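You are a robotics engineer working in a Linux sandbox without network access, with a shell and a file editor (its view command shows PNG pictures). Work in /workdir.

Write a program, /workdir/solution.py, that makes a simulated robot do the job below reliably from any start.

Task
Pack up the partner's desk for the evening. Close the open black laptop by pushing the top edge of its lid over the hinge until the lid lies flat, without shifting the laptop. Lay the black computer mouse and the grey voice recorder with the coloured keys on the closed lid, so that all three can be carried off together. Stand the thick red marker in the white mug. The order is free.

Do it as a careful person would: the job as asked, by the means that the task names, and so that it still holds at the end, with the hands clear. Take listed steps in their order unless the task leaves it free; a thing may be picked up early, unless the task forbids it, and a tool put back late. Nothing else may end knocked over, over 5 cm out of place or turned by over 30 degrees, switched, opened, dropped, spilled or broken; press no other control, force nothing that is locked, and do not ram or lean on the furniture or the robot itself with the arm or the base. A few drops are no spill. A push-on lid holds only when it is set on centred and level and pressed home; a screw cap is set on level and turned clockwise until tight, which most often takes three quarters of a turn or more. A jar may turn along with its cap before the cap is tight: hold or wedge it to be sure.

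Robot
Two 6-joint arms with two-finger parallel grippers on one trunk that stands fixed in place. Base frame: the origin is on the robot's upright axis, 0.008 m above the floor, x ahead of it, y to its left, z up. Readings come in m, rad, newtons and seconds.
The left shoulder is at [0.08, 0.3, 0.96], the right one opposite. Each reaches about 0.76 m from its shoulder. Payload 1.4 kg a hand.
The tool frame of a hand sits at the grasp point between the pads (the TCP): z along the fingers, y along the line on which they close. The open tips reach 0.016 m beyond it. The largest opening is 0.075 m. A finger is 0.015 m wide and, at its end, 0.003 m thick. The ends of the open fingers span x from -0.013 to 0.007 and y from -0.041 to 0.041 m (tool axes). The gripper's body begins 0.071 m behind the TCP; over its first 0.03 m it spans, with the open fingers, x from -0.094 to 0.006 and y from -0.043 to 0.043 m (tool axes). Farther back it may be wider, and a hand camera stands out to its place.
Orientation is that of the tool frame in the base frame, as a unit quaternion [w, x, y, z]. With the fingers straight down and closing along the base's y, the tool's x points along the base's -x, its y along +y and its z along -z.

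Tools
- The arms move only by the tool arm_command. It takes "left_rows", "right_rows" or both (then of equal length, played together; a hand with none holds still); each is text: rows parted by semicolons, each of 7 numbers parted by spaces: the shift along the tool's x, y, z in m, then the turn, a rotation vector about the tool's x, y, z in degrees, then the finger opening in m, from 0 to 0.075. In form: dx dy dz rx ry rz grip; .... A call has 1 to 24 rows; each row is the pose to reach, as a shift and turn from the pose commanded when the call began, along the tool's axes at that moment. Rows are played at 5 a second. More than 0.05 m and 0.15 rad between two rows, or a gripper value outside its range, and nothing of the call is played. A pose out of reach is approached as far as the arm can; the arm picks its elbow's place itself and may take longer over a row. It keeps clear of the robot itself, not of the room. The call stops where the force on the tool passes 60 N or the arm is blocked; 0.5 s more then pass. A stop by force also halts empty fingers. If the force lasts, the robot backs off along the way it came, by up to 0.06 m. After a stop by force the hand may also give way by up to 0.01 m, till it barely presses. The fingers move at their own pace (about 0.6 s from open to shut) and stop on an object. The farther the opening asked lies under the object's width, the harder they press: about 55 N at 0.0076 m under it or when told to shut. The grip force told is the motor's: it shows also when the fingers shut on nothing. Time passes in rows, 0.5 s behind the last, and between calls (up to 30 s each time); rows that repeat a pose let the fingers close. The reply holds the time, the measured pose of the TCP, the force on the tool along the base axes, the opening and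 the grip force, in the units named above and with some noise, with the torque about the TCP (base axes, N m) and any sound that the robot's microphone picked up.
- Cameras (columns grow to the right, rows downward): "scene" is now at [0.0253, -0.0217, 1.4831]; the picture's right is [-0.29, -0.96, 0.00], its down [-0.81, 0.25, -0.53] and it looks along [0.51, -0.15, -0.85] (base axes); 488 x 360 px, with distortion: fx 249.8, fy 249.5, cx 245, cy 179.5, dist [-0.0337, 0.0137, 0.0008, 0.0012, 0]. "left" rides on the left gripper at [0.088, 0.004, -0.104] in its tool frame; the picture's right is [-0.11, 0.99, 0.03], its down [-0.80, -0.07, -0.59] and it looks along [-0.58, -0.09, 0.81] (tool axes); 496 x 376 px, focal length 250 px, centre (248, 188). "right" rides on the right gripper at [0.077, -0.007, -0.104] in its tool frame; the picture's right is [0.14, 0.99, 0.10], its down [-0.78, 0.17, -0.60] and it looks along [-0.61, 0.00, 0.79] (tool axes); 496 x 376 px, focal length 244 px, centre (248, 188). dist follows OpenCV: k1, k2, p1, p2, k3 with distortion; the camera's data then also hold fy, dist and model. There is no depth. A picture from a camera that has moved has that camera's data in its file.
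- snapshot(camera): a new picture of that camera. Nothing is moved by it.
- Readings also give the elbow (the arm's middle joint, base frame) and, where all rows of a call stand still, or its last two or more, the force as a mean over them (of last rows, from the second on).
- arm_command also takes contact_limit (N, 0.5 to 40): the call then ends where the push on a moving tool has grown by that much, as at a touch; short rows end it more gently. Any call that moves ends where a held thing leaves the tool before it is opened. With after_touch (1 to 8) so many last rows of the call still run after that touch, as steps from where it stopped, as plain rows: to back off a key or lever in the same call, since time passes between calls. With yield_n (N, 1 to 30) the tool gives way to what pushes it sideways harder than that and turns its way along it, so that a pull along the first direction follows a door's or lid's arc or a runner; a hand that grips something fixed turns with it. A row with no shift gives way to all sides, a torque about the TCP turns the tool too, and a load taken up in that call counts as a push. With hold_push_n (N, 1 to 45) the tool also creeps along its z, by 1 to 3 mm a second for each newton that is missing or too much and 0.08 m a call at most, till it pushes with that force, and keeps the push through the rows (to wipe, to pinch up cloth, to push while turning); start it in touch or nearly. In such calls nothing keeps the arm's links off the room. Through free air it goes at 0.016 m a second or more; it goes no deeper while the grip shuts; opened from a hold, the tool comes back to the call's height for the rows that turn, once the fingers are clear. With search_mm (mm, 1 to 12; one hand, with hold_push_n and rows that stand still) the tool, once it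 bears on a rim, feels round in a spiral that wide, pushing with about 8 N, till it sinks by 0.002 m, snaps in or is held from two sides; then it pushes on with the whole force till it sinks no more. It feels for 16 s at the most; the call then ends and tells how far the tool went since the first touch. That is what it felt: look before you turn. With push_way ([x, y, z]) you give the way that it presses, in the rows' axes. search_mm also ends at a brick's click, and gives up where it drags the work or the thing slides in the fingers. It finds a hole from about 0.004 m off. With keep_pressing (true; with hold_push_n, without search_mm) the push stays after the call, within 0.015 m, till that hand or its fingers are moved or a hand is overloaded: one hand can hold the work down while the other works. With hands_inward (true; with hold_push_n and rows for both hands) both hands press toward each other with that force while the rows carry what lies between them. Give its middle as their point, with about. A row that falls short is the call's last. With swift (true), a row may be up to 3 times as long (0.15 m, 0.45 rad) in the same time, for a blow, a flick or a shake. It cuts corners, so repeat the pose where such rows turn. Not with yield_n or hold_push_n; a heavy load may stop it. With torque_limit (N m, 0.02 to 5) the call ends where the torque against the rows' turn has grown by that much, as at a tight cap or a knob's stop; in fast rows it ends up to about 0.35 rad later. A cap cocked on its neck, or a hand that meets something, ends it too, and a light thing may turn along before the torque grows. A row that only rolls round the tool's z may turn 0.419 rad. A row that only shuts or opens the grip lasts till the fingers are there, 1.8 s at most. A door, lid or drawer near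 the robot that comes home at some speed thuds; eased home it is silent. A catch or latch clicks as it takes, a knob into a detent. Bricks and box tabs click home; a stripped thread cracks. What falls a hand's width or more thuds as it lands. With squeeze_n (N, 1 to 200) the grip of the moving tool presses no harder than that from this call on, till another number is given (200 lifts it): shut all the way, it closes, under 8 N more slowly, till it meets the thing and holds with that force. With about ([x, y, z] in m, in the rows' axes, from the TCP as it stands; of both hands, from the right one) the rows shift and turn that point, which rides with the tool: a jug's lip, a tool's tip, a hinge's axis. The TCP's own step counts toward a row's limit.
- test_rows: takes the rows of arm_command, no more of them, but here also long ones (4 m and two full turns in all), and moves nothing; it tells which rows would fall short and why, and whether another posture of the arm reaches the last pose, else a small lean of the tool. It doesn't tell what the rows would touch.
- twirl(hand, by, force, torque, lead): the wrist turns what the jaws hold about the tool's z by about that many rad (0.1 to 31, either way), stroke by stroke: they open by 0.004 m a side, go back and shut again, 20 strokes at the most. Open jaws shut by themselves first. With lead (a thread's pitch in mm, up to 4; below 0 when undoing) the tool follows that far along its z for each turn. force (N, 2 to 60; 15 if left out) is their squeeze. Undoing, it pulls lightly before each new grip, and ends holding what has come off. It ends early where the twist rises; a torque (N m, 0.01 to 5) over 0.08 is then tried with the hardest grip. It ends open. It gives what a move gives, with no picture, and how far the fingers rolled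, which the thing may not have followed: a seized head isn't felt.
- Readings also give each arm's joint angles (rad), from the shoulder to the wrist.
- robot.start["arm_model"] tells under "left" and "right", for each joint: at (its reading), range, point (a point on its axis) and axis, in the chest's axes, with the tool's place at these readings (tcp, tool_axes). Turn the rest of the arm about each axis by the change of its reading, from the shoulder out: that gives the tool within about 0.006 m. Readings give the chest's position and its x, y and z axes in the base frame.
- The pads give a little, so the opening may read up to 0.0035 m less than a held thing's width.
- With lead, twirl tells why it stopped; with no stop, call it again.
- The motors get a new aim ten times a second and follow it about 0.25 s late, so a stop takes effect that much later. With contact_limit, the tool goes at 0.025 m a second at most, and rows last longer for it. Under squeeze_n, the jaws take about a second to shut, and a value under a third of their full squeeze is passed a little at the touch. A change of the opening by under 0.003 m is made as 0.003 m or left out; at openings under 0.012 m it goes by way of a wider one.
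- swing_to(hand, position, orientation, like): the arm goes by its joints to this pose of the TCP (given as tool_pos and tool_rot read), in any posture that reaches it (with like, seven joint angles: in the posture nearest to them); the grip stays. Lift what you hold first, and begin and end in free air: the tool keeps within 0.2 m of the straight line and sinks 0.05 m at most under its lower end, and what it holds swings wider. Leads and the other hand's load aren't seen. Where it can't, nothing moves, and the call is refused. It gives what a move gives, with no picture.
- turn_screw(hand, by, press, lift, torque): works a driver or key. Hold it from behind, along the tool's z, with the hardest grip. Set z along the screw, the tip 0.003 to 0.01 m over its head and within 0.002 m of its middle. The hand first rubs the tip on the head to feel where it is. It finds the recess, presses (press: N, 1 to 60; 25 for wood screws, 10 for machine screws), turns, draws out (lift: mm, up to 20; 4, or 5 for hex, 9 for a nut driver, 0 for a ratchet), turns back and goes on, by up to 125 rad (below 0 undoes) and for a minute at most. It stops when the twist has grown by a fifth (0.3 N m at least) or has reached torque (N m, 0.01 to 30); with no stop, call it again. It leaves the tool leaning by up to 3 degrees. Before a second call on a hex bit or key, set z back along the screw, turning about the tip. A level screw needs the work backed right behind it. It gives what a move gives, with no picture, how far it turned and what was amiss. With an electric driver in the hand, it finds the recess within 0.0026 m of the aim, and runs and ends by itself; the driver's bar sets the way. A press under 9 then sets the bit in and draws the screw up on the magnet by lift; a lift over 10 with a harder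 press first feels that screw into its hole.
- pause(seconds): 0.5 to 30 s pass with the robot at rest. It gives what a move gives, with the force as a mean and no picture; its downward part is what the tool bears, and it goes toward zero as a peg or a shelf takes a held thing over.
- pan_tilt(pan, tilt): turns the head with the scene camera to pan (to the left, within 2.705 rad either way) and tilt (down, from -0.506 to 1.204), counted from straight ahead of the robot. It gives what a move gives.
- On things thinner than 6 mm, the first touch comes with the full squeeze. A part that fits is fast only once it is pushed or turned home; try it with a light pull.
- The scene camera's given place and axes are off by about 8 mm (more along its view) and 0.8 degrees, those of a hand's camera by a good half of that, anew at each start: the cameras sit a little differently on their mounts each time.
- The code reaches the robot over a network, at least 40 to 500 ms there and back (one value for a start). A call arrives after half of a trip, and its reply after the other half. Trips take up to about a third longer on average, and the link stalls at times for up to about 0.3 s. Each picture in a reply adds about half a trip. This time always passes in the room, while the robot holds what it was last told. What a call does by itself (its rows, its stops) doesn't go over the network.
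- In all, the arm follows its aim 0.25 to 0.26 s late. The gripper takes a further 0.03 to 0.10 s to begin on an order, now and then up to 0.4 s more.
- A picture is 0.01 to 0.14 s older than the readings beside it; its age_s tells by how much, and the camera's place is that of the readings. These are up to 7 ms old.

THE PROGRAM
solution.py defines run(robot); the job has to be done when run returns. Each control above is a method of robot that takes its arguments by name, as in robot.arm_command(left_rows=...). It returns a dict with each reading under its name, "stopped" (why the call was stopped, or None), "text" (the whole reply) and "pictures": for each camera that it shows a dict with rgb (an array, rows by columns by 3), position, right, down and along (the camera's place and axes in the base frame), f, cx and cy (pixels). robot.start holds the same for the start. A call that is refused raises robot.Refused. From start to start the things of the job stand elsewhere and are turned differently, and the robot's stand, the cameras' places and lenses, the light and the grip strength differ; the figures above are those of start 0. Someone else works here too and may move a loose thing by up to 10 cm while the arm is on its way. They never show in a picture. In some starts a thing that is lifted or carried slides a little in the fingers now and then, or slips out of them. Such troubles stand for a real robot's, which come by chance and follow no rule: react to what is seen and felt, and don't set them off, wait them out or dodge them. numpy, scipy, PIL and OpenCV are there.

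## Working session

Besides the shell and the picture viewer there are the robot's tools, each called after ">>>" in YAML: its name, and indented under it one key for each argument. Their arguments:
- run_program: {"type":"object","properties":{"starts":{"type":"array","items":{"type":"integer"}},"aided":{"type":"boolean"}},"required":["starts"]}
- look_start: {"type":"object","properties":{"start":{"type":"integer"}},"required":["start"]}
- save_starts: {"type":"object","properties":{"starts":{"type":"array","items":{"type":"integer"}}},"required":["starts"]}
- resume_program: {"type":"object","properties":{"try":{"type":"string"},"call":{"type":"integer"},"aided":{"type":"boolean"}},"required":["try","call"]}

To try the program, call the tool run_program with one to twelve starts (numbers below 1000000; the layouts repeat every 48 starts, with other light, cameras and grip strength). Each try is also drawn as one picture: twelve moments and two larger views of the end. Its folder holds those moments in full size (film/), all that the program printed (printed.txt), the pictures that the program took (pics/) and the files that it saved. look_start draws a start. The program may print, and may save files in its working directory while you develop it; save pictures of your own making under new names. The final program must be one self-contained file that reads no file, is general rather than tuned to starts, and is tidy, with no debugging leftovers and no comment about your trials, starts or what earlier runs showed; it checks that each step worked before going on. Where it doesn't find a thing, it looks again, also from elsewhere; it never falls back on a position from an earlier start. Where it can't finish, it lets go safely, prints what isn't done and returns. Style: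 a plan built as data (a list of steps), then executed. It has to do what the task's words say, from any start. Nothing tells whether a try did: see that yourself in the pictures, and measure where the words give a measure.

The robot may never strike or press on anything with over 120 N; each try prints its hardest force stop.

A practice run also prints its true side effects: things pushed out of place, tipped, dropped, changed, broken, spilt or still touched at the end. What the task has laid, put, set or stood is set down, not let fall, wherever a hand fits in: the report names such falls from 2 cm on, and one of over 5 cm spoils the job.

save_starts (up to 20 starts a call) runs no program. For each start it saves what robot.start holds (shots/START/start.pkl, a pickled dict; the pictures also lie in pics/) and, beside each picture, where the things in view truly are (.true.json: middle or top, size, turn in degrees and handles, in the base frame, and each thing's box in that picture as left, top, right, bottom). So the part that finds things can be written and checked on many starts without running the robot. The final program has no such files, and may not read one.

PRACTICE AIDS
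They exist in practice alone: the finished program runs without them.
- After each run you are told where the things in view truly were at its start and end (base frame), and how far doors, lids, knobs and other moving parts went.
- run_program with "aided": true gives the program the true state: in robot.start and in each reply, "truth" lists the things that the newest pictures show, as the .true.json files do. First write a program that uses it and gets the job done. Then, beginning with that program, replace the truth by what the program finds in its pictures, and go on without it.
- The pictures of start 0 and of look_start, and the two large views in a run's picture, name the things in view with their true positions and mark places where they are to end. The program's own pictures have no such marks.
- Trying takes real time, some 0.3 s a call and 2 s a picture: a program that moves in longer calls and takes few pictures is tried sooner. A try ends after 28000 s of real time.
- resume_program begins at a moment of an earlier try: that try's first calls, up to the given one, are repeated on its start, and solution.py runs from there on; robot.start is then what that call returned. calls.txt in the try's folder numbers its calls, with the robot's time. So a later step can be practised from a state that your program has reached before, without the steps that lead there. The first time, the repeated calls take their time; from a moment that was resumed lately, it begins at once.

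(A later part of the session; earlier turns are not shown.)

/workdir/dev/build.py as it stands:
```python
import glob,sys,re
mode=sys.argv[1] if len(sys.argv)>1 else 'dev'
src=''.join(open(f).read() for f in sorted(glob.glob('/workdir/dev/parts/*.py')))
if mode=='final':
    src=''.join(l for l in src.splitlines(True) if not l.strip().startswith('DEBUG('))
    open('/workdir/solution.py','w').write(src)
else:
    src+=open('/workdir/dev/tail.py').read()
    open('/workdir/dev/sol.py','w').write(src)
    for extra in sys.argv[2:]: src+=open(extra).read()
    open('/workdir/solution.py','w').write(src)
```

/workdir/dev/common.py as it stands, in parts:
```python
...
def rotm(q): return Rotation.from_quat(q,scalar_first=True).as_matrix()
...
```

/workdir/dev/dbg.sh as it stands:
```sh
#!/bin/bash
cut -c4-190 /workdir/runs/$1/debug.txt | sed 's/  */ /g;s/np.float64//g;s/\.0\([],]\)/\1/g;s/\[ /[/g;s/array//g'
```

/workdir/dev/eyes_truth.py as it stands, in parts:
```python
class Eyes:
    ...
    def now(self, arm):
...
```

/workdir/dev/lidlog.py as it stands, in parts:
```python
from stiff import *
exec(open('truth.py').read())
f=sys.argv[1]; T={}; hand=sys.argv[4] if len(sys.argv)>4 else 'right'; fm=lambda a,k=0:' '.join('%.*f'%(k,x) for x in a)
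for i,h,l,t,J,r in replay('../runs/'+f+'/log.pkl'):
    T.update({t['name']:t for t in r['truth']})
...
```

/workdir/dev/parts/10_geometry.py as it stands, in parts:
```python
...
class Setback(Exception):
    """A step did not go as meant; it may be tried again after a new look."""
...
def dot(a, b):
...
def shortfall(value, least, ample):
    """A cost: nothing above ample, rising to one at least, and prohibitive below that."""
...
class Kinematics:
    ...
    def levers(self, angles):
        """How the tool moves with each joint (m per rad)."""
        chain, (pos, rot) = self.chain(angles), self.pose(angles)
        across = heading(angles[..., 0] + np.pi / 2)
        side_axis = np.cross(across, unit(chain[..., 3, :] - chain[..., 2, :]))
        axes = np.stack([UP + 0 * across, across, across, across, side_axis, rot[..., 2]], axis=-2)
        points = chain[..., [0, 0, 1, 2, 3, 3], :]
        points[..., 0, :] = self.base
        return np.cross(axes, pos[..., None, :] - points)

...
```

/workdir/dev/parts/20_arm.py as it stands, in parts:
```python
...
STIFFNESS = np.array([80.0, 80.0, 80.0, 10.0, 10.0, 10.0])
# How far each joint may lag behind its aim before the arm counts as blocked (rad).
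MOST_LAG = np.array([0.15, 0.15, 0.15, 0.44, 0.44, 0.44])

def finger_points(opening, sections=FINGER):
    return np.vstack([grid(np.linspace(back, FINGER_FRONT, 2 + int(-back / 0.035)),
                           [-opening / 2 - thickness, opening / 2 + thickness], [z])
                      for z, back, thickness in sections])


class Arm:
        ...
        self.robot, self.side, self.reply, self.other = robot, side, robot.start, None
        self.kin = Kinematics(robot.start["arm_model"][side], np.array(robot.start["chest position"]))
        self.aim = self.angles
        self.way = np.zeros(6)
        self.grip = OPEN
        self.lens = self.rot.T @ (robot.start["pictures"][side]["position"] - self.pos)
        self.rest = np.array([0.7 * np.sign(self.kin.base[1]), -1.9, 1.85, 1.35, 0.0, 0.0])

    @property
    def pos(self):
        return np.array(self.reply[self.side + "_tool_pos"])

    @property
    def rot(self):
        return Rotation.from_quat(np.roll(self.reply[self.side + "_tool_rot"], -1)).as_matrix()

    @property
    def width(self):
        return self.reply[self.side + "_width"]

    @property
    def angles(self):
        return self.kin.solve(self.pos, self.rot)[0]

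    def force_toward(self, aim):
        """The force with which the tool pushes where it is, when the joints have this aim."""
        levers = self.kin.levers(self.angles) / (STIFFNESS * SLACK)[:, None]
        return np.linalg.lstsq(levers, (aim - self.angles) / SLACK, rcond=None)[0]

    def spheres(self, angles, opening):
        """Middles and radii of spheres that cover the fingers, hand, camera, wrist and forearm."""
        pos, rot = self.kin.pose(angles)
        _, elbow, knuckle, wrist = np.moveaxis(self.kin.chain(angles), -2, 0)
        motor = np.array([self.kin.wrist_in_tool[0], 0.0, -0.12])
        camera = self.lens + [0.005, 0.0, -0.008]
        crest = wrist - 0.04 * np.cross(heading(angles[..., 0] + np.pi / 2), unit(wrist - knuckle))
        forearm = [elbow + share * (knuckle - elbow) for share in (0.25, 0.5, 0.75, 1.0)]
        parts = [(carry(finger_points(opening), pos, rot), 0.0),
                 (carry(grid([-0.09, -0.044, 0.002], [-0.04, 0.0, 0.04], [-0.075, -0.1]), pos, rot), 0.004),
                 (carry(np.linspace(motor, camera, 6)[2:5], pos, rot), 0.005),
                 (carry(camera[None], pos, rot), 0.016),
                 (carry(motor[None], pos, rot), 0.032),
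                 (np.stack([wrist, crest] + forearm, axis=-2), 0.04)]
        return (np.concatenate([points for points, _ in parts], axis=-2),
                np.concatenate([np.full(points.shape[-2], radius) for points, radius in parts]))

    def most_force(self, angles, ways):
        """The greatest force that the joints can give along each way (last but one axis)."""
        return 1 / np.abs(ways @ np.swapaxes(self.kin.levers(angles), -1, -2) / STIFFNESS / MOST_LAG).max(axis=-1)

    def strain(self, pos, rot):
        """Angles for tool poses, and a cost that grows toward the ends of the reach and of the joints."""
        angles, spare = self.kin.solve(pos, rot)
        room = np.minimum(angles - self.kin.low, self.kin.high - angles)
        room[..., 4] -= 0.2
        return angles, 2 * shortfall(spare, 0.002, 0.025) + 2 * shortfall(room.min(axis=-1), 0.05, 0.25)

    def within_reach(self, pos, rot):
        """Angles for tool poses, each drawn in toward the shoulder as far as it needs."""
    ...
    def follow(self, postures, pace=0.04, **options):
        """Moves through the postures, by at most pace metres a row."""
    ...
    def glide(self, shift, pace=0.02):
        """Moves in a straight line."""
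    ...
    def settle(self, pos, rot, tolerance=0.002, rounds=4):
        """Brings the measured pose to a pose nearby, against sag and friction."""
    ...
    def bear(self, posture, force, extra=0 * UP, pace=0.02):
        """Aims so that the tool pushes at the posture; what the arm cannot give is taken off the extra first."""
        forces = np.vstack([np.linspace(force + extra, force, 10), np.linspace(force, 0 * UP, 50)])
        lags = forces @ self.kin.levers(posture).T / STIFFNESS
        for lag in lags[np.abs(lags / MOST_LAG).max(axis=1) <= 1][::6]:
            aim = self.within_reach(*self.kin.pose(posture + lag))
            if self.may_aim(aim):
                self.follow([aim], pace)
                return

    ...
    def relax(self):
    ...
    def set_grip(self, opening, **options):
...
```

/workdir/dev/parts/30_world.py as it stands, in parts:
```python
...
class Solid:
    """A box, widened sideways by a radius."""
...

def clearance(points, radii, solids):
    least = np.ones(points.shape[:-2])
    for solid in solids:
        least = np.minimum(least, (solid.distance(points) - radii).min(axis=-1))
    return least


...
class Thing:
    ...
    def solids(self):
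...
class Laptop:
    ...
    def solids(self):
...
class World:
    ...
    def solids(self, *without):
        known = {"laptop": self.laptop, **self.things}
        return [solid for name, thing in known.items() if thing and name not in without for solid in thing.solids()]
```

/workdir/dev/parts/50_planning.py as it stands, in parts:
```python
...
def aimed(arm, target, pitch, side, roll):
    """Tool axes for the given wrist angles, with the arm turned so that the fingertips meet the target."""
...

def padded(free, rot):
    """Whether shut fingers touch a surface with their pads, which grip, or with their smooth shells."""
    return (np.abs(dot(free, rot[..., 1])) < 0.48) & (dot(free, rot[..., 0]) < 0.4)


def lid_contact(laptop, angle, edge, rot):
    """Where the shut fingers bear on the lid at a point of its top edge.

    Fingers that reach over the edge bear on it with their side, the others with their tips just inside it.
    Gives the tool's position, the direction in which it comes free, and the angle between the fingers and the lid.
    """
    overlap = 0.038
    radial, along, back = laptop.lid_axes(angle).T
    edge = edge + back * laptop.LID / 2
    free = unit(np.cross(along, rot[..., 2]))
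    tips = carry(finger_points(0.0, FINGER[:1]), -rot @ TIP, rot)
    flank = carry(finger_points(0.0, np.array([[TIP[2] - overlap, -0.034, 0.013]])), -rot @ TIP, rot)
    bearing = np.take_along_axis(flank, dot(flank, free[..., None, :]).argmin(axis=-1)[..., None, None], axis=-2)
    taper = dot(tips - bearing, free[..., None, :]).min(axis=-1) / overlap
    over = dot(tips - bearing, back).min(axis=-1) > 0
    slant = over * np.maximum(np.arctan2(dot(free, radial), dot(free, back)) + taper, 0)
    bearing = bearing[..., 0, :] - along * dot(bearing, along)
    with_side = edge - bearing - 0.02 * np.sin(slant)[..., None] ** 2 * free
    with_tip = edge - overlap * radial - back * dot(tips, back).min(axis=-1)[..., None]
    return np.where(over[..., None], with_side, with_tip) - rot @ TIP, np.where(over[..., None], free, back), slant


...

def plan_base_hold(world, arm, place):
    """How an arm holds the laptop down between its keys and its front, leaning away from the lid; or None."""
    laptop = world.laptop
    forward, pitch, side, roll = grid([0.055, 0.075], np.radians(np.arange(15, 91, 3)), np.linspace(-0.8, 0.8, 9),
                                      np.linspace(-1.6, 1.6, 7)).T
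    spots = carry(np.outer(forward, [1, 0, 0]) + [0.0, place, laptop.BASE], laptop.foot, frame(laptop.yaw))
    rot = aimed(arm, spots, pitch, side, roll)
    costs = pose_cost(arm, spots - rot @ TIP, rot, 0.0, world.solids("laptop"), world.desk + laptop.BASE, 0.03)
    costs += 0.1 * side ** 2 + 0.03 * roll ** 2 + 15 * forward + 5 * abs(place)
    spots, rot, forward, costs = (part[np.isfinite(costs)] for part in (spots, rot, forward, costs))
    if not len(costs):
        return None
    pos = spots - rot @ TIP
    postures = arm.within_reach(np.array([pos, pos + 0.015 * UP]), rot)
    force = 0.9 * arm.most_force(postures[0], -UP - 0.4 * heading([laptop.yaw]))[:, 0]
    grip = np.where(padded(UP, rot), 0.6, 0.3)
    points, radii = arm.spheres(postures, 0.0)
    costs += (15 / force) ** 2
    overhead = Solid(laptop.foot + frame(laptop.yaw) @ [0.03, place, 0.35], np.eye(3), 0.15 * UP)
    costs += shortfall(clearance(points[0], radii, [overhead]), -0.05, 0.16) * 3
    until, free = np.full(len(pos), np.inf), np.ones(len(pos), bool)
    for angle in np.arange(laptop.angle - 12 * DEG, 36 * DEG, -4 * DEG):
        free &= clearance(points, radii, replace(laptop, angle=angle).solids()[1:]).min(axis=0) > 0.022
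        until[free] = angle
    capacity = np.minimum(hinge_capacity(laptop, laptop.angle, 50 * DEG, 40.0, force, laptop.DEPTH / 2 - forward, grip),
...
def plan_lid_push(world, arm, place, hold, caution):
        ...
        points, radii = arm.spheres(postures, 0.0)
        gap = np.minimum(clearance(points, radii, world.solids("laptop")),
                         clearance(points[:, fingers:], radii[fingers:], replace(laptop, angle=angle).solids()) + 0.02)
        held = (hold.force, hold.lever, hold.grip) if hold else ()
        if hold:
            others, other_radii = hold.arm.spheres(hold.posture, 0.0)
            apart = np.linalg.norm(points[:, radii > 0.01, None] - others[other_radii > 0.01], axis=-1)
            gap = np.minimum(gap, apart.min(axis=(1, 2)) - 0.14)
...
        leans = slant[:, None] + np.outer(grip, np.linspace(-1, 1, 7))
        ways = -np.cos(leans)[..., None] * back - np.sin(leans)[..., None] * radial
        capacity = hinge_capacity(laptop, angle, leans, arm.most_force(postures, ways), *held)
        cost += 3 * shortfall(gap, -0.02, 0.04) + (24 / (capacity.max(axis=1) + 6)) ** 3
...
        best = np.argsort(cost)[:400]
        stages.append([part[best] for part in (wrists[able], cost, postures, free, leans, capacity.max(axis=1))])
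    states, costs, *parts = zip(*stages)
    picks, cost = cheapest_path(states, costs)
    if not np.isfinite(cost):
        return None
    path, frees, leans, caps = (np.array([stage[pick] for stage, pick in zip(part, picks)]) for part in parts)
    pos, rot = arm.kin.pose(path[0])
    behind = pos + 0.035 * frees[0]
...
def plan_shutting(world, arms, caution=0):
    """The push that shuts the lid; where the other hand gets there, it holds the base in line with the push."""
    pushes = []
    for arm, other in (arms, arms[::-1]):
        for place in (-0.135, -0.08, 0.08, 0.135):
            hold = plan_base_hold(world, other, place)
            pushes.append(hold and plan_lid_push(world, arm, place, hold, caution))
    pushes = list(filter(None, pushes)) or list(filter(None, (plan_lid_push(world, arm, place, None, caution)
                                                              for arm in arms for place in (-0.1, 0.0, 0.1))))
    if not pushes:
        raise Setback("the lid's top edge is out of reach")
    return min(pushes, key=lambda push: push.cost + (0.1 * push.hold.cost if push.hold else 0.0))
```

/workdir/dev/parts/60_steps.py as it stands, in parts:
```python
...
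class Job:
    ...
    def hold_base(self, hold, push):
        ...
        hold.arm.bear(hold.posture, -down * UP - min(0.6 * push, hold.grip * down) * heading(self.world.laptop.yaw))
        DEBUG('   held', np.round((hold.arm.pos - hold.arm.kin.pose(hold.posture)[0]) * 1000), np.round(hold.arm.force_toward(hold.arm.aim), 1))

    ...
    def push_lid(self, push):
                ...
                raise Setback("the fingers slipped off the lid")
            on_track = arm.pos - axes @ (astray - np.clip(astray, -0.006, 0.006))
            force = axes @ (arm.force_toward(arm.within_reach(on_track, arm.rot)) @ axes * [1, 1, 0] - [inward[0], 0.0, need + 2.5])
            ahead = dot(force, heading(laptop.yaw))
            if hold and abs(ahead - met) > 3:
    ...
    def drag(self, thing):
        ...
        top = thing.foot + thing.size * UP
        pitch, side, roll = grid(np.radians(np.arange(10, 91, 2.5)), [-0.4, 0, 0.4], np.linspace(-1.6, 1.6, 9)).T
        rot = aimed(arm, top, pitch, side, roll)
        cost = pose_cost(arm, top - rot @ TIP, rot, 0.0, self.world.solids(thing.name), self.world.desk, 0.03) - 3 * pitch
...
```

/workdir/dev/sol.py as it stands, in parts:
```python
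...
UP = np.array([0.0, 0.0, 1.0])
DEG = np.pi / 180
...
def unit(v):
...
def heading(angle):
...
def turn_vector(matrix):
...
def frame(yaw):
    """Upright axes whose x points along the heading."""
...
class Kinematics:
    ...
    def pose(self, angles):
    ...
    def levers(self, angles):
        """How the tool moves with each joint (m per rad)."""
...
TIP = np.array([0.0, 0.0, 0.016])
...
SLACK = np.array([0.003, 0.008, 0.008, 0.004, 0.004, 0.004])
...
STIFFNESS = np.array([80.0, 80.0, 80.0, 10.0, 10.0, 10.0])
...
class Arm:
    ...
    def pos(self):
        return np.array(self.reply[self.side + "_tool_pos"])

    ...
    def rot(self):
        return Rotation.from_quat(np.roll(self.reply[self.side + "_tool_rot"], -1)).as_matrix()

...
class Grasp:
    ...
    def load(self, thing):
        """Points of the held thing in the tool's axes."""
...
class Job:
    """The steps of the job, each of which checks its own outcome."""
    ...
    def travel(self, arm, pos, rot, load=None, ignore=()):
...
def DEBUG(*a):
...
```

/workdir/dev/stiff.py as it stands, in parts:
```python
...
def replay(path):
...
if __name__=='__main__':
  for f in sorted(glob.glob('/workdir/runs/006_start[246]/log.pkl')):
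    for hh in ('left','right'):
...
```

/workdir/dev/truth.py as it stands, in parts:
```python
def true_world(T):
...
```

```bash
cd /workdir/dev && cat > holdlog.py <<'E'
from stiff import *
exec(open('truth.py').read())
f=sys.argv[1]; T={}; hand=sys.argv[4] if len(sys.argv)>4 else 'left'; fm=lambda a,k=0:' '.join('%.*f'%(k,x) for x in a)
for i,h,l,t,J,r in replay('../runs/'+f+'/log.pkl'):
    T.update({t['name']:t for t in r['truth']})
    L=true_world(T).laptop; A=frame(L.yaw); R=rotm(r[h+'_tool_rot']); tip=(r[h+'_tool_pos']+R@TIP-L.foot)@A*1000
    if h==hand and int(sys.argv[2])<=i<=int(sys.argv[3]) and tip[2]<20:
        F=np.linalg.lstsq(J[:,:3]/(STIFFNESS*SLACK)[:,None],l/SLACK,rcond=None)[0]
        print(i,'tip',fm(tip),'F',fm(F@A),'rd',fm(-np.array(r[h+'_force'])@A),'M',fm(r[h+'_moment']@A,1),'lag',fm(l*100),'n',fm(R[2],2),'z',fm(R[:,2]@A,2))
E
python3 holdlog.py 016_start4 0 210 | head -34; python3 - <<'E'
from common import *
from sol import *
d,T=load(7); print(np.array(d['arm_model']['left']['point'])[:2]+d['chest position'])
c=d['pictures']['scene']
for u,v in [(150,264),(244,265),(340,266),(60,340),(120,318)]:
    r=np.array(c['along'])+(u-c['cx'])/c['f']*np.array(c['right'])+(v-c['cy'])/c['f']*np.array(c['down'])
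    print([np.round(c['position']+r*(z-c['position'][2])/r[2],3) for z in (0.89,0.85)])
E
```

```text
12 tip 75 -81 13 F -1 0 -1 rd 1 -0 -2 M -0.0 -0.1 0.0 lag -0 1 1 -1 -1 1 n -0.50 0.47 -0.73 z -0.59 0.35 -0.73
14 tip 77 -82 11 F -0 -0 -8 rd 2 -0 -5 M 0.0 0.1 -0.1 lag 0 5 3 10 3 -2 n -0.49 0.47 -0.74 z -0.58 0.35 -0.74
19 tip 74 -85 10 F -0 -0 -11 rd -1 -1 -11 M 0.1 0.1 -0.0 lag 0 8 4 14 3 -2 n -0.49 0.47 -0.74 z -0.58 0.34 -0.74
23 tip 68 -90 8 F 0 -1 -14 rd -3 1 -14 M 0.1 0.2 0.0 lag 0 10 6 19 5 -3 n -0.49 0.48 -0.73 z -0.60 0.34 -0.73
31 tip 61 -96 8 F 0 -1 -16 rd -1 0 -17 M 0.1 0.1 -0.1 lag 0 12 7 22 6 -3 n -0.49 0.49 -0.72 z -0.61 0.32 -0.72
37 tip 66 -88 9 F 2 -1 -10 rd -2 2 -10 M 0.1 0.2 -0.1 lag -0 6 5 17 6 -3 n -0.49 0.49 -0.72 z -0.61 0.34 -0.72
45 tip 63 -85 13 F 1 -0 -1 rd 3 -2 0 M 0.1 -0.0 0.0 lag 0 0 -0 3 1 0 n -0.51 0.50 -0.70 z -0.62 0.34 -0.70
56 tip 74 80 17 F -1 1 -2 rd -2 4 -2 M -0.0 -0.1 -0.0 lag 0 1 1 -1 -0 0 n -0.64 0.38 -0.67 z -0.44 0.60 -0.67
58 tip 76 81 12 F 1 -1 -7 rd -1 3 -8 M 0.1 0.1 0.1 lag 0 6 4 13 1 -1 n -0.64 0.38 -0.67 z -0.44 0.60 -0.67
63 tip 67 74 10 F 1 -2 -11 rd 1 -4 -11 M 0.2 0.0 -0.0 lag 0 10 4 21 1 -2 n -0.63 0.39 -0.67 z -0.46 0.59 -0.67
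67 tip 56 64 8 F 1 -2 -15 rd 1 -2 -14 M 0.2 0.1 -0.0 lag 0 13 5 27 2 -2 n -0.63 0.41 -0.66 z -0.49 0.57 -0.66
73 tip 35 49 8 F 1 -2 -12 rd -4 4 -14 M 0.2 0.1 0.0 lag 0 12 6 24 2 -3 n -0.61 0.45 -0.65 z -0.54 0.53 -0.65
77 tip 25 39 8 F 1 -1 -13 rd -5 5 -13 M 0.2 0.1 -0.0 lag 0 11 6 22 3 -2 n -0.60 0.47 -0.65 z -0.57 0.50 -0.65
83 tip 20 35 9 F 0 -1 -13 rd 0 -0 -13 M 0.2 0.1 -0.1 lag 0 11 6 21 3 -2 n -0.59 0.48 -0.64 z -0.58 0.49 -0.64
87 tip 13 39 8 F 1 -1 -13 rd -3 4 -13 M 0.1 0.2 -0.0 lag 0 10 7 22 4 -3 n -0.59 0.48 -0.65 z -0.60 0.48 -0.65
107 tip -49 30 8 F 1 -1 -12 rd -2 1 -12 M 0.2 0.2 -0.0 lag 0 10 6 23 3 -3 n -0.60 0.49 -0.64 z -0.68 0.36 -0.64
113 tip -49 30 9 F 1 -1 -13 rd -2 0 -12 M 0.2 0.2 -0.1 lag 0 10 6 23 3 -3 n -0.60 0.49 -0.64 z -0.68 0.36 -0.64
119 tip -49 30 9 F 1 -1 -13 rd -1 1 -12 M 0.2 0.2 -0.1 lag 0 10 6 23 3 -3 n -0.60 0.49 -0.64 z -0.68 0.36 -0.64
125 tip -49 30 9 F 1 -1 -13 rd -1 0 -12 M 0.2 0.2 -0.0 lag 0 10 6 23 3 -3 n -0.60 0.49 -0.64 z -0.68 0.36 -0.64
129 tip -48 30 9 F 1 -1 -13 rd -1 1 -11 M 0.1 0.2 -0.1 lag 0 10 7 23 4 -3 n -0.59 0.48 -0.64 z -0.68 0.35 -0.64
135 tip -50 27 9 F -0 -0 -13 rd -4 2 -13 M 0.2 0.2 0.0 lag 0 10 8 20 3 -3 n -0.59 0.49 -0.65 z -0.68 0.35 -0.65
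141 tip -50 28 9 F -0 -0 -13 rd -3 2 -12 M 0.2 0.2 -0.0 lag 0 10 8 20 3 -3 n -0.59 0.49 -0.65 z -0.68 0.35 -0.65
147 tip -52 27 9 F -0 -0 -13 rd -4 3 -13 M 0.1 0.2 -0.0 lag 0 10 8 20 3 -3 n -0.59 0.49 -0.65 z -0.68 0.35 -0.65
159 tip -57 29 14 F 2 -1 0 rd -5 3 -1 M 0.0 0.0 0.1 lag -0 0 -0 3 0 -0 n -0.61 0.49 -0.62 z -0.70 0.36 -0.62
172 tip 75 79 10 F 1 -1 -6 rd 2 -2 -8 M 0.1 0.2 -0.1 lag 0 5 4 11 1 -2 n -0.44 0.47 -0.77 z -0.30 0.57 -0.77
177 tip 75 76 8 F -1 -1 -11 rd -1 -1 -11 M 0.1 0.1 -0.0 lag 1 8 5 15 -1 -3 n -0.43 0.47 -0.77 z -0.30 0.56 -0.77
181 tip 75 74 6 F -3 -1 -18 rd -6 2 -18 M 0.1 0.3 -0.1 lag 3 13 6 21 -4 -3 n -0.42 0.47 -0.77 z -0.31 0.56 -0.77
185 tip 73 74 6 F -6 -1 -17 rd -8 -0 -17 M 0.2 0.2 -0.0 lag 4 12 5 16 -8 -2 n -0.43 0.48 -0.77 z -0.31 0.56 -0.77
189 tip 72 75 8 F -9 -1 -17 rd -10 1 -17 M 0.2 0.1 -0.0 lag 6 12 5 12 -12 -0 n -0.43 0.48 -0.77 z -0.32 0.56 -0.77
193 tip 72 75 8 F -10 -1 -18 rd -13 2 -17 M 0.3 0.1 -0.1 lag 6 11 6 11 -12 0 n -0.42 0.48 -0.77 z -0.31 0.56 -0.77
205 tip 72 75 7 F -8 -1 -17 rd -7 -1 -18 M 0.2 0.2 -0.1 lag 5 12 6 14 -10 -1 n -0.43 0.48 -0.77 z -0.31 0.56 -0.77
209 tip 74 74 7 F -6 -1 -18 rd -5 -2 -18 M 0.2 0.2 -0.1 lag 4 12 6 16 -8 -2 n -0.43 0.47 -0.77 z -0.31 0.56 -0.77
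[[0.06   0.3001 0.919 ]
 [0.08   0.3002 0.9599]]
[array([0.162, 0.238, 0.89 ]), array([0.171, 0.254, 0.85 ])]
[array([ 0.16 , -0.012,  0.89 ]), array([ 0.168, -0.013,  0.85 ])]
[array([ 0.157, -0.266,  0.89 ]), array([ 0.165, -0.284,  0.85 ])]
[array([0.005, 0.398, 0.89 ]), array([0.003, 0.425, 0.85 ])]
[array([0.045, 0.278, 0.89 ]), array([0.045, 0.297, 0.85 ])]
```

```bash
cd /workdir/dev && cat > exp_fric.py <<'E'


def fric(self):
    arm = self.arms[1]
    arm.set_grip(0.0)
    sign = 1
    for pitch, roll in [(80, 0), (65, 0), (55, 0), (48, 0), (65, 45), (55, 45), (48, 45), (42, 45), (65, -45), (55, -45), (48, -45), (42, -45), (65, -90), (55, -90), (45, -90), (35, -90), (48, -20), (42, -25)]:
        laptop = self.eyes.now(arm).laptop
        spot = laptop.foot + frame(laptop.yaw) @ [0.075, -0.09, 0.015]
        rot = aimed(arm, spot, pitch * DEG, 0.0, roll * DEG)
        pos = spot - rot @ TIP
        self.travel(arm, pos + 0.04 * UP, rot)
        arm.glide(-0.04 * UP)
        posture = arm.within_reach(pos, rot)
        across = heading(posture[0] + np.pi / 2)
        down = 15
        arm.bear(posture, -down * UP)
        p0 = arm.pos
        res = []
        for lat in (3, 3, 6, 6, 0, -3, -3, -6, -6):
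            lag = (-down * UP + lat * across) @ arm.kin.levers(posture).T / STIFFNESS
            arm.follow([posture + lag])
            f = arm.force_toward(arm.aim)
            res.append('%.0f:%.1f' % ((arm.pos - p0) @ across * 1000, f @ across))
        arm.relax()
        DEBUG(pitch, roll, ' '.join(res), 'D%.0f' % f[2], np.round((self.eyes.now(arm).laptop.foot - laptop.foot) @ across * 1000))
        arm.glide(0.04 * UP)


Job.fric = fric
PLAN = [PLAN[0], ('fric',)]
E
python3 build.py dev truth.py eyes_truth.py exp_fric.py
```

```text
(no output)
```

>>> run_program:
  starts: [4]
  aided: true

```text
start 4: the program ran to its end; ended at 296 s after 278 calls; force stops 0; side effects: none; picture: runs/017_start4/film.png
truly, at the start (base frame, m): partner laptop lid middle [0.682, -0.181, 0.898], turned to 101.5 degrees (shut 0.0, open 105.0); computer mouse middle [0.642, 0.173, 0.776], turned 101.0 degrees; partner laptop middle [0.536, -0.175, 0.766], turned -92.0 degrees; voice recorder middle [0.458, 0.126, 0.769], turned 97.0 degrees; marker middle [0.517, 0.249, 0.767], turned -71.0 degrees; mug middle [0.624, 0.305, 0.806], turned 178.0 degrees; partner laptop print key middle [0.574, -0.326, 0.772], slid to -0.0 (shut 0.0, open 0.002); voice recorder record key middle [0.462, 0.127, 0.782], slid to -0.0 (shut 0.0, open 0.002); voice recorder stop key middle [0.483, 0.13, 0.782], slid to -0.0 (shut 0.0, open 0.002); voice recorder play key middle [0.505, 0.132, 0.782], slid to -0.0 (shut 0.0, open 0.002); partner laptop power key middle [0.628, -0.328, 0.772], slid to -0.0 (shut 0.0, open 0.002)
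truly, at the end (base frame, m): partner laptop lid middle [0.685, -0.181, 0.897], turned to 101.7 degrees (shut 0.0, open 105.0); computer mouse middle [0.642, 0.173, 0.776], turned 101.0 degrees; partner laptop middle [0.539, -0.175, 0.766], turned -92.0 degrees; voice recorder middle [0.458, 0.126, 0.769], turned 97.0 degrees; marker middle [0.517, 0.249, 0.767], turned -71.0 degrees; mug middle [0.624, 0.305, 0.806], turned 178.0 degrees; voice recorder record key middle [0.462, 0.127, 0.782], slid to -0.0 (shut 0.0, open 0.002); voice recorder stop key middle [0.483, 0.13, 0.782], slid to -0.0 (shut 0.0, open 0.002); voice recorder play key middle [0.505, 0.132, 0.782], slid to -0.0 (shut 0.0, open 0.002); partner laptop print key middle [0.576, -0.326, 0.773], slid to -0.0 (shut 0.0, open 0.002); costs sheet middle [0.868, -0.134, 0.759], its own corners [[0.908, -0.053, 0.758], [0.804, -0.069, 0.758], [0.828, -0.215, 0.758], [0.931, -0.199, 0.758]], 100% lying open
truly, parts that move: partner laptop lid turns from 0 (shut) to 105 (open) degrees: 101.5 at the start, 101.5 to 101.7 on the way, 101.7 at the end; partner laptop print key slides from 0 (shut) to 2 (open) mm: -0 at the start, -0 to -0 on the way, -0 at the end; voice recorder record key slides from 0 (shut) to 2 (open) mm: -0 at the start, -0 to -0 on the way, -0 at the end; voice recorder stop key slides from 0 (shut) to 2 (open) mm: -0 at the start, -0 to -0 on the way, -0 at the end; voice recorder play key slides from 0 (shut) to 2 (open) mm: -0 at the start, -0 to -0 on the way, -0 at the end; partner laptop power key slides from 0 (shut) to 2 (open) mm: -0 at the start, -0 to -0 on the way, -0 at the end
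```

```bash
cd /workdir/dev && ./dbg.sh $(ls ../runs | tail -1) | cut -c1-120
```

```text
 clear_view []
 fric []
 80 0 3:2.4 3:2.4 4:5.3 4:5.3 -0:-0.2 -3:-2.9 -3:-2.9 -5:-5.6 -5:-5.7 D-15 0.0
 65 0 3:2.5 3:2.5 5:5.4 5:5.4 0:-0.1 -3:-2.9 -3:-2.9 -4:-5.7 -4:-5.7 D-19 0.0
 55 0 4:2.6 4:2.6 5:5.4 5:5.4 -0:-0.1 -2:-2.9 -2:-2.9 -4:-5.8 -4:-5.8 D-22 0.0
 48 0 4:2.4 4:2.4 6:5.2 6:5.3 0:-0.3 -2:-3.2 -2:-3.2 -3:-6.0 -3:-6.0 D-26 0.0
 65 45 4:2.3 4:2.3 7:4.9 6:5.0 3:-0.5 -1:-2.9 -1:-3.0 -2:-5.8 -2:-5.8 D-19 0.0
 55 45 3:3.1 2:3.2 5:5.8 5:5.8 0:0.5 -3:-1.9 -3:-2.0 -5:-4.7 -5:-4.7 D-23 0.0
 48 45 2:4.1 2:4.2 5:6.9 5:6.9 0:1.6 -4:-0.8 -4:-0.8 -5:-3.6 -5:-3.6 D-28 0.0
 42 45 2:4.5 2:4.4 33:0.4 34:-0.1 29:-4.5 -12:-1.0 -14:-0.8 -30:-1.4 -30:-1.4 D-16 0.0
 65 -45 3:1.7 3:1.8 4:4.6 4:4.6 1:-1.0 -3:-3.4 -3:-3.4 -4:-6.2 -4:-6.2 D-18 0.0
 55 -45 4:0.8 3:0.9 5:3.7 5:3.7 -0:-1.7 -2:-4.4 -2:-4.4 -4:-7.1 -4:-7.1 D-21 0.0
 48 -45 2:0.2 3:0.1 5:2.7 5:2.7 0:-2.5 -2:-5.3 -2:-5.3 -3:-8.2 -3:-8.1 D-25 0.0
 42 -45 4:-0.6 3:-0.6 5:2.2 5:2.2 0:-3.1 -2:-5.8 -2:-5.7 -3:-8.6 -3:-8.6 D-26 -1.0
 65 -90 4:0.9 4:0.9 5:3.7 5:3.7 0:-1.6 -2:-4.3 -2:-4.3 -4:-7.0 -3:-7.0 D-19 0.0
 55 -90 2:-0.4 3:-0.5 5:2.2 5:2.1 0:-3.0 -2:-5.7 -2:-5.6 -4:-8.3 -4:-8.3 D-23 0.0
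 45 -90 2:-1.0 2:-1.0 5:1.4 5:1.4 0:-3.5 -2:-6.2 -2:-6.1 -3:-8.7 -3:-8.7 D-23 -1.0
 35 -90 3:0.2 3:-0.0 5:2.6 5:2.6 -0:-2.0 -2:-4.7 -2:-4.7 -4:-7.2 -4:-7.2 D-18 -1.0
 48 -20 4:1.1 4:1.1 5:4.1 5:4.1 -0:-1.6 -2:-4.4 -2:-4.4 -4:-7.2 -4:-7.2 D-26 0.0
 42 -25 4:0.5 4:0.5 5:3.4 5:3.4 -0:-2.1 -2:-4.9 -2:-4.9 -4:-7.8 -4:-7.8 D-28 0.0
```

```bash
cd /workdir/dev && ./dbg.sh 016_start15 | awk '/plan/{n++} n==1' | grep lid | cut -c1-45 | sed 's/\. / /g;s/\.\]/]/g' | paste - - ; python3 lidlog.py 016_start15 20 56
```

```text
 lid 101 [7 -1] [-4 0 -3] 1 (101, [0, 0]	 lid 101 [6 -1] [-5 0 -5] 2 (101, [0, 0]
 lid 101 [5 -3] [-7 0 -8] 3 (100.9, [0, 	 lid 101 [5 -5] [-9 0 -11] 4 (100.8, [0,
 lid 101 [4 -6] [-12 0 -13] 5 (100.8, [0	 lid 101 [4 -7] [-14 0 -15] 0 (99.5, [0,
 lid 94 [3 -7] [-13 -0 -14] 0 (94.1, [0,	 lid 86 [-1 -7] [-10 -0 -12] 0 (84.8, [0
 lid 81 [1 -7] [-7 0 -13] 0 (80.6, [0, 0	 lid 77 [2 -7] [-5 0 -14] 0 (76.5, [0, 0
 lid 74 [3 -7] [-4 0 -15] 0 (73.5, [0, 0	 lid 73 [1 -7] [-2 0 -17] 0 (72.2, [0, 0
 lid 73 [-10 -7] [-4 0 -19] 1 (72, [0, 0	 lid 73 [-12 -7] [-4 -0 -21] 2 (71.4, [0
 lid 73 [-16 -8] [-5 -0 -23] 0 (70.5, [0	 lid 73 [-22 -9] [-5 -1 -24] 0 (69.4, [0
 lid 73 [-29 -12] [-5 -1 -25] 0 (68.1, [	 lid 73 [-35 -15] [-5 -1 -26] 1 (67.1, [
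 lid 73 [-40 -17] [-3 -1 -26] 2 (67, [0,	 lid 73 [-40 -17] [-4 -1 -26] 3 (66.9, [
 lid 73 [-41 -17] [-4 -1 -26] 4 (66.8, [	 lid 73 [-42 -17] [-3 -1 -27] 5 (66.1, [
20 101.0 tip 205 133 37 F -4 0 -3 rd -6 1 5 lag -0 1 1 -7 2 -1 n 0.88 0.46 -0.15
22 101.0 tip 204 132 37 F -5 0 -5 rd -2 0 -16 lag -0 3 -1 -13 2 -2 n 0.88 0.45 -0.14
26 100.9 tip 204 130 36 F -8 0 -8 rd -9 1 -4 lag -1 4 -0 -20 3 -2 n 0.88 0.46 -0.14
30 100.8 tip 203 129 36 F -9 0 -11 rd -8 0 -19 lag -1 5 -1 -26 5 -2 n 0.87 0.47 -0.14
32 100.8 tip 203 128 35 F -12 0 -13 rd -13 -0 -15 lag -2 7 -1 -31 6 -3 n 0.87 0.47 -0.15
36 99.5 tip 201 128 33 F -14 0 -15 rd -14 0 -13 lag -2 8 -1 -35 7 -3 n 0.85 0.49 -0.19
38 94.1 tip 197 127 26 F -12 -0 -16 rd -12 -1 -21 lag -2 8 -2 -30 8 -3 n 0.78 0.53 -0.34
40 84.8 tip 194 128 21 F -9 -0 -14 rd -4 -1 -24 lag -2 8 -0 -24 7 -2 n 0.71 0.55 -0.44
44 80.6 tip 194 128 18 F -6 0 -13 rd -1 -1 -24 lag -1 8 -1 -24 6 -1 n 0.69 0.55 -0.47
46 76.5 tip 193 128 13 F -5 0 -14 rd 2 -1 -23 lag -1 7 -0 -25 6 -1 n 0.63 0.55 -0.55
48 73.5 tip 193 128 8 F -3 0 -15 rd 2 -1 -23 lag -1 7 0 -26 6 -1 n 0.56 0.55 -0.62
50 72.2 tip 183 128 6 F -3 0 -17 rd -11 1 -9 lag -1 5 1 -28 7 -2 n 0.52 0.54 -0.66
54 72.0 tip 181 127 6 F -4 0 -19 rd -9 -0 -15 lag -1 6 2 -32 7 -3 n 0.52 0.54 -0.66
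56 71.4 tip 177 127 6 F -4 -0 -21 rd -4 -2 -22 lag -2 7 1 -34 9 -3 n 0.51 0.54 -0.67
```

```bash
cd /workdir/dev && cat > exp_fric.py <<'E'


def fric(self):
    arm = self.arms[1]
    arm.set_grip(0.0)
    for x, pitch, roll, way in [(0.56, 90, 0, (0, 0, -1)), (0.45, 90, 0, (0, 0, -1)), (0.66, 65, 0, (0, 0, -1)), (0.72, 50, 0, (0, 0, -1)), (0.5, 50, 0, (-0.4, 0, -1)), (0.5, 90, 0, (0, 0.7, -1)), (0.5, 90, 0, (-0.5, 0.5, -1))]:
        spot = np.array([x, -0.45, self.world.desk])
        rot = aimed(arm, spot, pitch * DEG, 0.0, roll * DEG)
        pos = spot - rot @ TIP
        self.travel(arm, pos + 0.04 * UP, rot)
        arm.settle(pos + 0.02 * UP, rot)
        arm.glide(-0.02 * UP)
        posture = arm.within_reach(pos, rot)
        res = []
        try:
            for force in list(range(6, 20, 4)) + list(np.arange(20, 56, 1.5)):
                lag = force * unit(way) @ arm.kin.levers(posture).T / STIFFNESS
                arm.follow([posture + lag])
                p, R = arm.kin.pose(arm.aim)
                res.append('%.0fN %s %.3f %.2f %s' % (force, np.round(arm.aim - arm.angles, 2), np.linalg.norm(p - arm.pos), np.linalg.norm(turn_vector(R.T @ arm.rot)), arm.reply['right_force']))
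        except Setback as e:
            res[-1] += str(e)[30:55]
        DEBUG(x, pitch, res[-1])
        arm.relax()
        arm.glide(0.04 * UP)


Job.fric = fric
PLAN = [PLAN[0], ('fric',)]
E
python3 build.py dev truth.py eyes_truth.py exp_fric.py
```

```text
(no output)
```

>>> run_program:
  starts: [9]
  aided: true

```text
start 9: the program ran to its end; ended at 251 s after 187 calls; force stops 0; side effects: none; picture: runs/018_start9/film.png
truly, at the start (base frame, m): partner laptop lid middle [0.582, -0.206, 0.881], turned to 105.0 degrees (shut 0.0, open 105.0); computer mouse middle [0.643, 0.152, 0.762], turned 75.0 degrees; partner laptop middle [0.585, -0.054, 0.751], turned 179.0 degrees; voice recorder middle [0.477, 0.182, 0.755], turned 10.0 degrees; marker middle [0.443, 0.379, 0.753], turned 77.0 degrees; mug middle [0.526, 0.36, 0.791], turned -150.0 degrees; voice recorder record key middle [0.478, 0.178, 0.768], slid to -0.0 (shut 0.0, open 0.002); partner laptop power key middle [0.434, -0.148, 0.758], slid to -0.0 (shut 0.0, open 0.002); voice recorder stop key middle [0.482, 0.156, 0.768], slid to -0.0 (shut 0.0, open 0.002); voice recorder play key middle [0.485, 0.134, 0.768], slid to -0.0 (shut 0.0, open 0.002); partner laptop print key middle [0.435, -0.094, 0.758], slid to -0.0 (shut 0.0, open 0.002)
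truly, at the end (base frame, m): partner laptop lid middle [0.582, -0.206, 0.881], turned to 105.0 degrees (shut 0.0, open 105.0); computer mouse middle [0.643, 0.152, 0.762], turned 75.0 degrees; partner laptop middle [0.585, -0.054, 0.751], turned 179.0 degrees; voice recorder middle [0.477, 0.182, 0.755], turned 10.0 degrees; marker middle [0.443, 0.379, 0.753], turned 77.0 degrees; mug middle [0.526, 0.36, 0.791], turned -150.0 degrees; mobile phone middle [0.61, -0.742, 0.749], turned -82.0 degrees; partner laptop print key middle [0.435, -0.094, 0.758], slid to -0.0 (shut 0.0, open 0.002); voice recorder record key middle [0.478, 0.178, 0.768], slid to -0.0 (shut 0.0, open 0.002); voice recorder stop key middle [0.482, 0.156, 0.768], slid to -0.0 (shut 0.0, open 0.002)
truly, parts that move: partner laptop lid turns from 0 (shut) to 105 (open) degrees: 105 at the start, 105 to 105 on the way, 105 at the end; voice recorder record key slides from 0 (shut) to 2 (open) mm: -0 at the start, -0 to -0 on the way, -0 at the end; partner laptop power key slides from 0 (shut) to 2 (open) mm: -0 at the start, -0 to -0 on the way, -0 at the end; voice recorder stop key slides from 0 (shut) to 2 (open) mm: -0 at the start, -0 to -0 on the way, -0 at the end; voice recorder play key slides from 0 (shut) to 2 (open) mm: -0 at the start, -0 to -0 on the way, -0 at the end; partner laptop print key slides from 0 (shut) to 2 (open) mm: -0 at the start, -0 to -0 on the way, -0 at the end
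```

```bash
cd /workdir/dev && ./dbg.sh $(ls ../runs | tail -1) | grep -v call | cut -c1-140
```

```text
 clear_view []
 fric []
 0.56 90 54N [0. 0.3 0.15 -0.26 0. -0. ] 0.189 0.19 [-5.9, 1.9, 52.5]
 0.45 90 54N [0. 0.26 0.11 -0.23 0. 0. ] 0.138 0.14 [0.3, 0.3, 52.4]
 0.66 65 35N [0. 0.25 0.12 0.16 0. -0. ] 0.205 0.53 [0.2, 0, 34.6] the arm was blocked (han
 0.72 50 23N [-0. 0.25 -0.08 0.38 0. -0. ] 0.196 0.55 [-3.9, 0.1, 23.9] the arm was blocked (han
 0.5 50 23N [-0.01 0.16 0.09 0.31 0.04 -0.01] 0.173 0.56 [14.7, -2, 12.6] the arm was blocked (han
 0.5 90 47N [0.14 0.23 0.11 0.03 -0.4 0.1 ] 0.180 0.53 [1.5, -26.1, 37.4] the arm was blocked (han
 0.5 90 36N [0.06 0.2 0.13 0.29 -0.08 0.05] 0.159 0.63 [10.1, -16.1, 28.3] the arm was blocked (han
```

```bash
cd /workdir/dev && ./dbg.sh $(ls ../runs | tail -1) | grep call | cut -c1-140; grep -h -o "blocked ([^)]*)" ../runs/0[01]*/debug.txt | sort | uniq | head
```

```text
 call 98 ['stopped in row 1 (right hand): the arm was blocked (hand on something outside); the commanded pose is now the measured one']
 call 114 ['stopped in row 1 (right hand): the arm was blocked (hand on something outside); the commanded pose is now the measured one']
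 call 129 ['stopped in row 1 (right hand): the arm was blocked (hand on something outside); the commanded pose is now the measured one']
 call 161 ['stopped in row 1 (right hand): the arm was blocked (hand on something outside); the commanded pose is now the measured one']
 call 185 ['stopped in row 1 (right hand): the arm was blocked (hand on something outside); the commanded pose is now the measured one']
blocked (hand on something outside)
```

```bash
cd /workdir/dev && python3 - <<'E'
p='parts/10_geometry.py'; s=open(p).read()
s=s.replace('''        """How the tool moves with each joint (m per rad)."""''','''        """How the tool moves with each joint (m per rad), and the joints' axes."""''')
s=s.replace("return np.cross(axes, pos[..., None, :] - points)","return np.cross(axes, pos[..., None, :] - points), axes")
open(p,'w').write(s)

p='parts/20_arm.py'; s=open(p).read()
old=s[s.index("# How far each joint may lag"):s.index("def finger_points")]
s=s.replace(old,'''# How far the tool may lag behind its aim before the arm counts as blocked (m, rad).
MOST_LAG, MOST_SWING = 0.205, 0.545


''')
s=s.replace("levers = self.kin.levers(self.angles) / (STIFF","levers = self.kin.levers(self.angles)[0] / (STIFF")
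old=s[s.index("    def force_toward("):s.index("    def spheres(")]
s=s.replace(old,'''    @property
    def push(self):
        """The force with which the tool pushes, told by how far the joints lag behind their aim."""
        levers = self.kin.levers(self.angles)[0] / (STIFFNESS * SLACK)[:, None]
        return np.linalg.lstsq(levers, (self.aim - self.angles) / SLACK, rcond=None)[0]

    @property
    def stiffness(self):
        """The force for each metre that the tool is kept from its aim."""
        levers = self.kin.levers(self.angles)[0]
        return np.linalg.inv(levers.T / STIFFNESS @ levers + 0.001 * np.eye(3))

''')
old=s[s.index("        return 1 / np.abs(ways"):s.index("    def strain(")]
s=s.replace(old,'''        levers, axes = self.kin.levers(angles)
        lags = ways @ np.swapaxes(levers, -1, -2) / STIFFNESS
        shift, swing = np.linalg.norm([lags @ levers, lags @ axes], axis=-1)
        return 1 / np.maximum(np.maximum(shift / MOST_LAG, swing / MOST_SWING), 1 / 36)

''')
old=s[s.index("        lags = forces @ self.kin.levers(posture).T"):s.index("            aim = self.within_reach(*self.kin.pose(posture + lag))")]
s=s.replace(old,'''        pos, rot = self.kin.pose(posture + forces @ self.kin.levers(posture)[0].T / STIFFNESS)
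        shift, swing = np.linalg.norm([pos - self.pos, turn_vector(self.rot.T @ rot)], axis=-1)
''')
s=s.replace("            aim = self.within_reach(*self.kin.pose(posture + lag))\n","        for aim in self.within_reach(pos, rot)[(shift < MOST_LAG) & (swing < MOST_SWING)][::6]:\n")
open(p,'w').write(s)

p='parts/30_world.py'; s=open(p).read()
s=s.replace('''def clearance(''','''TRUNK = Solid(np.array([0.0, 0.0, 0.69]), np.eye(3), np.array([0.165, 0.42, 0.2]))


def clearance(''')
s=s.replace("        return [solid for name, thing in known.items() if thing and name not in without for solid in thing.solids()]","        return [TRUNK] + [solid for name, thing in known.items() if thing and name not in without\n                          for solid in thing.solids()]")
open(p,'w').write(s)

p='parts/50_planning.py'; s=open(p).read()
s=s.replace("def padded(free, rot):","def padded(free, rot, caution):").replace("rot[..., 1])) < 0.48) & (dot(free, rot[..., 0]) < 0.4)","rot[..., 1])) < 0.35 - 0.1 * caution) & (dot(free, rot[..., 0]) < 0.1)")
s=s.replace("def plan_base_hold(world, arm, place):","def plan_base_hold(world, arm, place, caution):").replace("plan_base_hold(world, other, place)","plan_base_hold(world, other, place, caution)")
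s=s.replace("np.linspace(-1.6, 1.6, 7)).T\n    spots","np.linspace(-1.6, 1.6, 9)).T\n    spots")
s=s.replace('''    force = 0.9 * arm.most_force(postures[0], -UP - 0.4 * heading([laptop.yaw]))[:, 0]
    grip = np.where(padded(UP, rot), 0.6, 0.3)
''','''    grip = np.where(padded(UP, rot, caution), 0.6, 0.1)
    ways = -UP - np.outer(grip, heading(laptop.yaw))
    force = 0.92 * arm.most_force(postures[0], ways[:, None])[:, 0]
    costs += cramp(arm, postures[0], 20 * ways)
''')
s=s.replace('''def lid_contact(''','''def cramp(arm, postures, forces):
    """A cost for pushes whose aim, which lies beyond the touch, comes so near the trunk that it is cut short."""
    aims = postures + (arm.kin.levers(postures)[0] @ forces[..., None])[..., 0] / STIFFNESS
    return 4 * shortfall(clearance(*arm.spheres(aims, 0.0), [TRUNK]), -0.1, 0.03)


def lid_contact(''')
s=s.replace("grip = np.where((slant > 0) & (dot(free, rot[..., 0]) < -0.8), 38 - 9 * caution, 12) * DEG","grip = np.where(padded(free, rot, caution), np.where(slant > 0, 38 - 9 * caution, 25), 8) * DEG")
s=s.replace('''        leans = np.maximum(leans[np.arange(len(leans)), capacity.argmax(axis=1)], min(angle, 10 * DEG))
''','''        chosen = np.arange(len(leans)), capacity.argmax(axis=1)
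        cost += cramp(arm, postures, 20 * ways[chosen]) + 0.15 * (grip < 10 * DEG)
        leans = np.maximum(leans[chosen], 4 * DEG)
''')
open(p,'w').write(s)

p='parts/60_steps.py'; s=open(p).read()
s=s.replace("hold.arm.force_toward(hold.arm.aim)","hold.arm.push").replace("arm.force_toward(arm.aim)","arm.push")
old=s[s.index("            on_track = arm.pos"):s.index("            ahead = dot(force")]
s=s.replace(old,'''            back_on_track = axes.T @ arm.stiffness @ axes @ (np.clip(astray, -0.006, 0.006) - astray)
            force = axes @ (np.clip(back_on_track, -6, 6) * [1, 1, 0] - [inward[0], 0.0, need + 2.5])
''')
s=s.replace('''        DEBUG('   held\'''','''        if np.linalg.norm((hold.arm.pos - hold.arm.kin.pose(hold.posture)[0])[:2]) > 0.03:
            raise Setback("the hand on the palm rest has slid")
        DEBUG('   held\'''')
open(p,'w').write(s)
E
python3 build.py dev truth.py eyes_truth.py only_lid.py; (python3 feas_lid.py $(seq 0 17) > /tmp/a.txt & python3 feas_lid.py $(seq 18 35) > /tmp/b.txt; wait; cat /tmp/a.txt /tmp/b.txt | awk '$6<21')
```

```text
2 1s r 3.01 min 10 | pitch 81 72 | side -23 -23 | roll -23 | lean 60 32 | H 13N until 73 g0.10 [0.055 0.135] 30
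3 3s r 1.23 min 15 | pitch 36 62 79 95 | side 33 34 46 23 | roll -1 -48 | lean 40 37 23 8 | H 29N until 45 g0.60 [ 0.075 -0.08 ] 46
4 4s r 1.38 min 14 | pitch 24 45 66 84 | side -34 -34 -34 -34 | roll 0 -23 | lean 41 28 30 25 | H 20N until 45 g0.60 [0.075 0.08 ] 42
5 4s r 1.11 min 14 | pitch 45 69 81 90 | side -12 -23 -23 -23 | roll 23 -0 | lean 36 31 25 17 | H 24N until 46 g0.60 [0.075 0.08 ] 45
7 5s r 0.47 min 20 | pitch 84 79 71 71 | side -12 -23 -24 -24 | roll 68 65 | lean 46 25 25 17 | H 33N until 45 g0.60 [0.075 0.08 ] 73
8 3s l 8.23 min 0 | pitch 3 24 42 61 | side 1 2 2 24 | roll -23 24 | lean 99 23 20 8 | H 33N until 45 g0.60 [ 0.075 -0.135] 47
10 3s r 0.50 min 18 | pitch 78 85 85 87 | side -12 -23 -23 -35 | roll 45 42 | lean 40 25 25 17 | H 33N until 45 g0.60 [0.075 0.08 ] 47
14 4s r 0.47 min 19 | pitch 78 79 79 81 | side -12 -23 -24 -35 | roll 68 65 | lean 47 25 25 17 | H 33N until 41 g0.60 [0.075 0.135] 71
15 1s r 1.41 min 10 | pitch 3 21 39 | side -0 0 0 | roll -46 -46 | lean 25 25 25 | H 17N until 49 g0.10 [0.055 0.135] 38
16 5s r 1.33 min 13 | pitch 27 48 72 87 | side -34 -34 -34 -34 | roll 0 -23 | lean 42 28 26 25 | H 20N until 45 g0.60 [0.075 0.08 ] 42
18 2s r 0.58 min 18 | pitch 81 88 92 102 | side -23 -34 -34 -34 | roll 46 42 | lean 43 25 25 17 | H 30N until 45 g0.60 [0.075 0.135] 47
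19 3s r 3.38 min 5 | pitch 89 80 39 51 45 45 | side 34 46 -13 -12 -13 -1 | roll -1 22 22 | lean 79 49 25 25 4 4 NOHOLD None None
20 2s r 0.70 min 16 | pitch 84 79 70 61 | side -12 -23 -24 -24 | roll 91 89 | lean 45 25 25 17 | H 20N until 45 g0.60 [0.075 0.135] 46
21 3s r 0.97 min 16 | pitch 44 63 79 92 | side 33 10 -23 -34 | roll 21 21 | lean 33 27 25 17 | H 33N until 45 g0.60 [0.075 0.135] 48
22 4s r 0.48 min 20 | pitch 78 78 76 74 | side -12 -0 -12 -24 | roll 68 66 | lean 47 38 25 17 | H 33N until 45 g0.60 [0.075 0.08 ] 71
26 5s r 1.31 min 14 | pitch 27 42 67 82 | side 10 -1 -23 -35 | roll -1 -1 | lean 41 18 25 25 | H 33N until 43 g0.60 [ 0.075 -0.08 ] 50
27 4s r 0.47 min 20 | pitch 75 76 74 68 | side -12 -23 -24 -25 | roll 68 65 | lean 48 25 25 17 | H 33N until 45 g0.60 [0.075 0.08 ] 71
29 3s r 0.45 min 19 | pitch 84 85 85 86 | side -23 -23 -23 -23 | roll 46 42 | lean 40 25 25 17 | H 33N until 49 g0.60 [0.055 0.08 ] 48
32 4s r 1.17 min 15 | pitch 42 68 83 98 | side 34 34 34 23 | roll -1 -25 | lean 34 31 20 8 | H 31N until 48 g0.60 [ 0.075 -0.08 ] 47
33 1s r 2.19 min 10 | pitch 84 78 33 | side -23 -23 -11 | roll -23 -23 | lean 63 38 25 | H 14N until 61 g0.10 [0.075 0.135] 31
34 2s r 0.56 min 17 | pitch 72 79 80 81 | side -23 -35 -35 -35 | roll 45 42 | lean 47 25 25 17 | H 33N until 45 g0.60 [0.075 0.135] 47
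```

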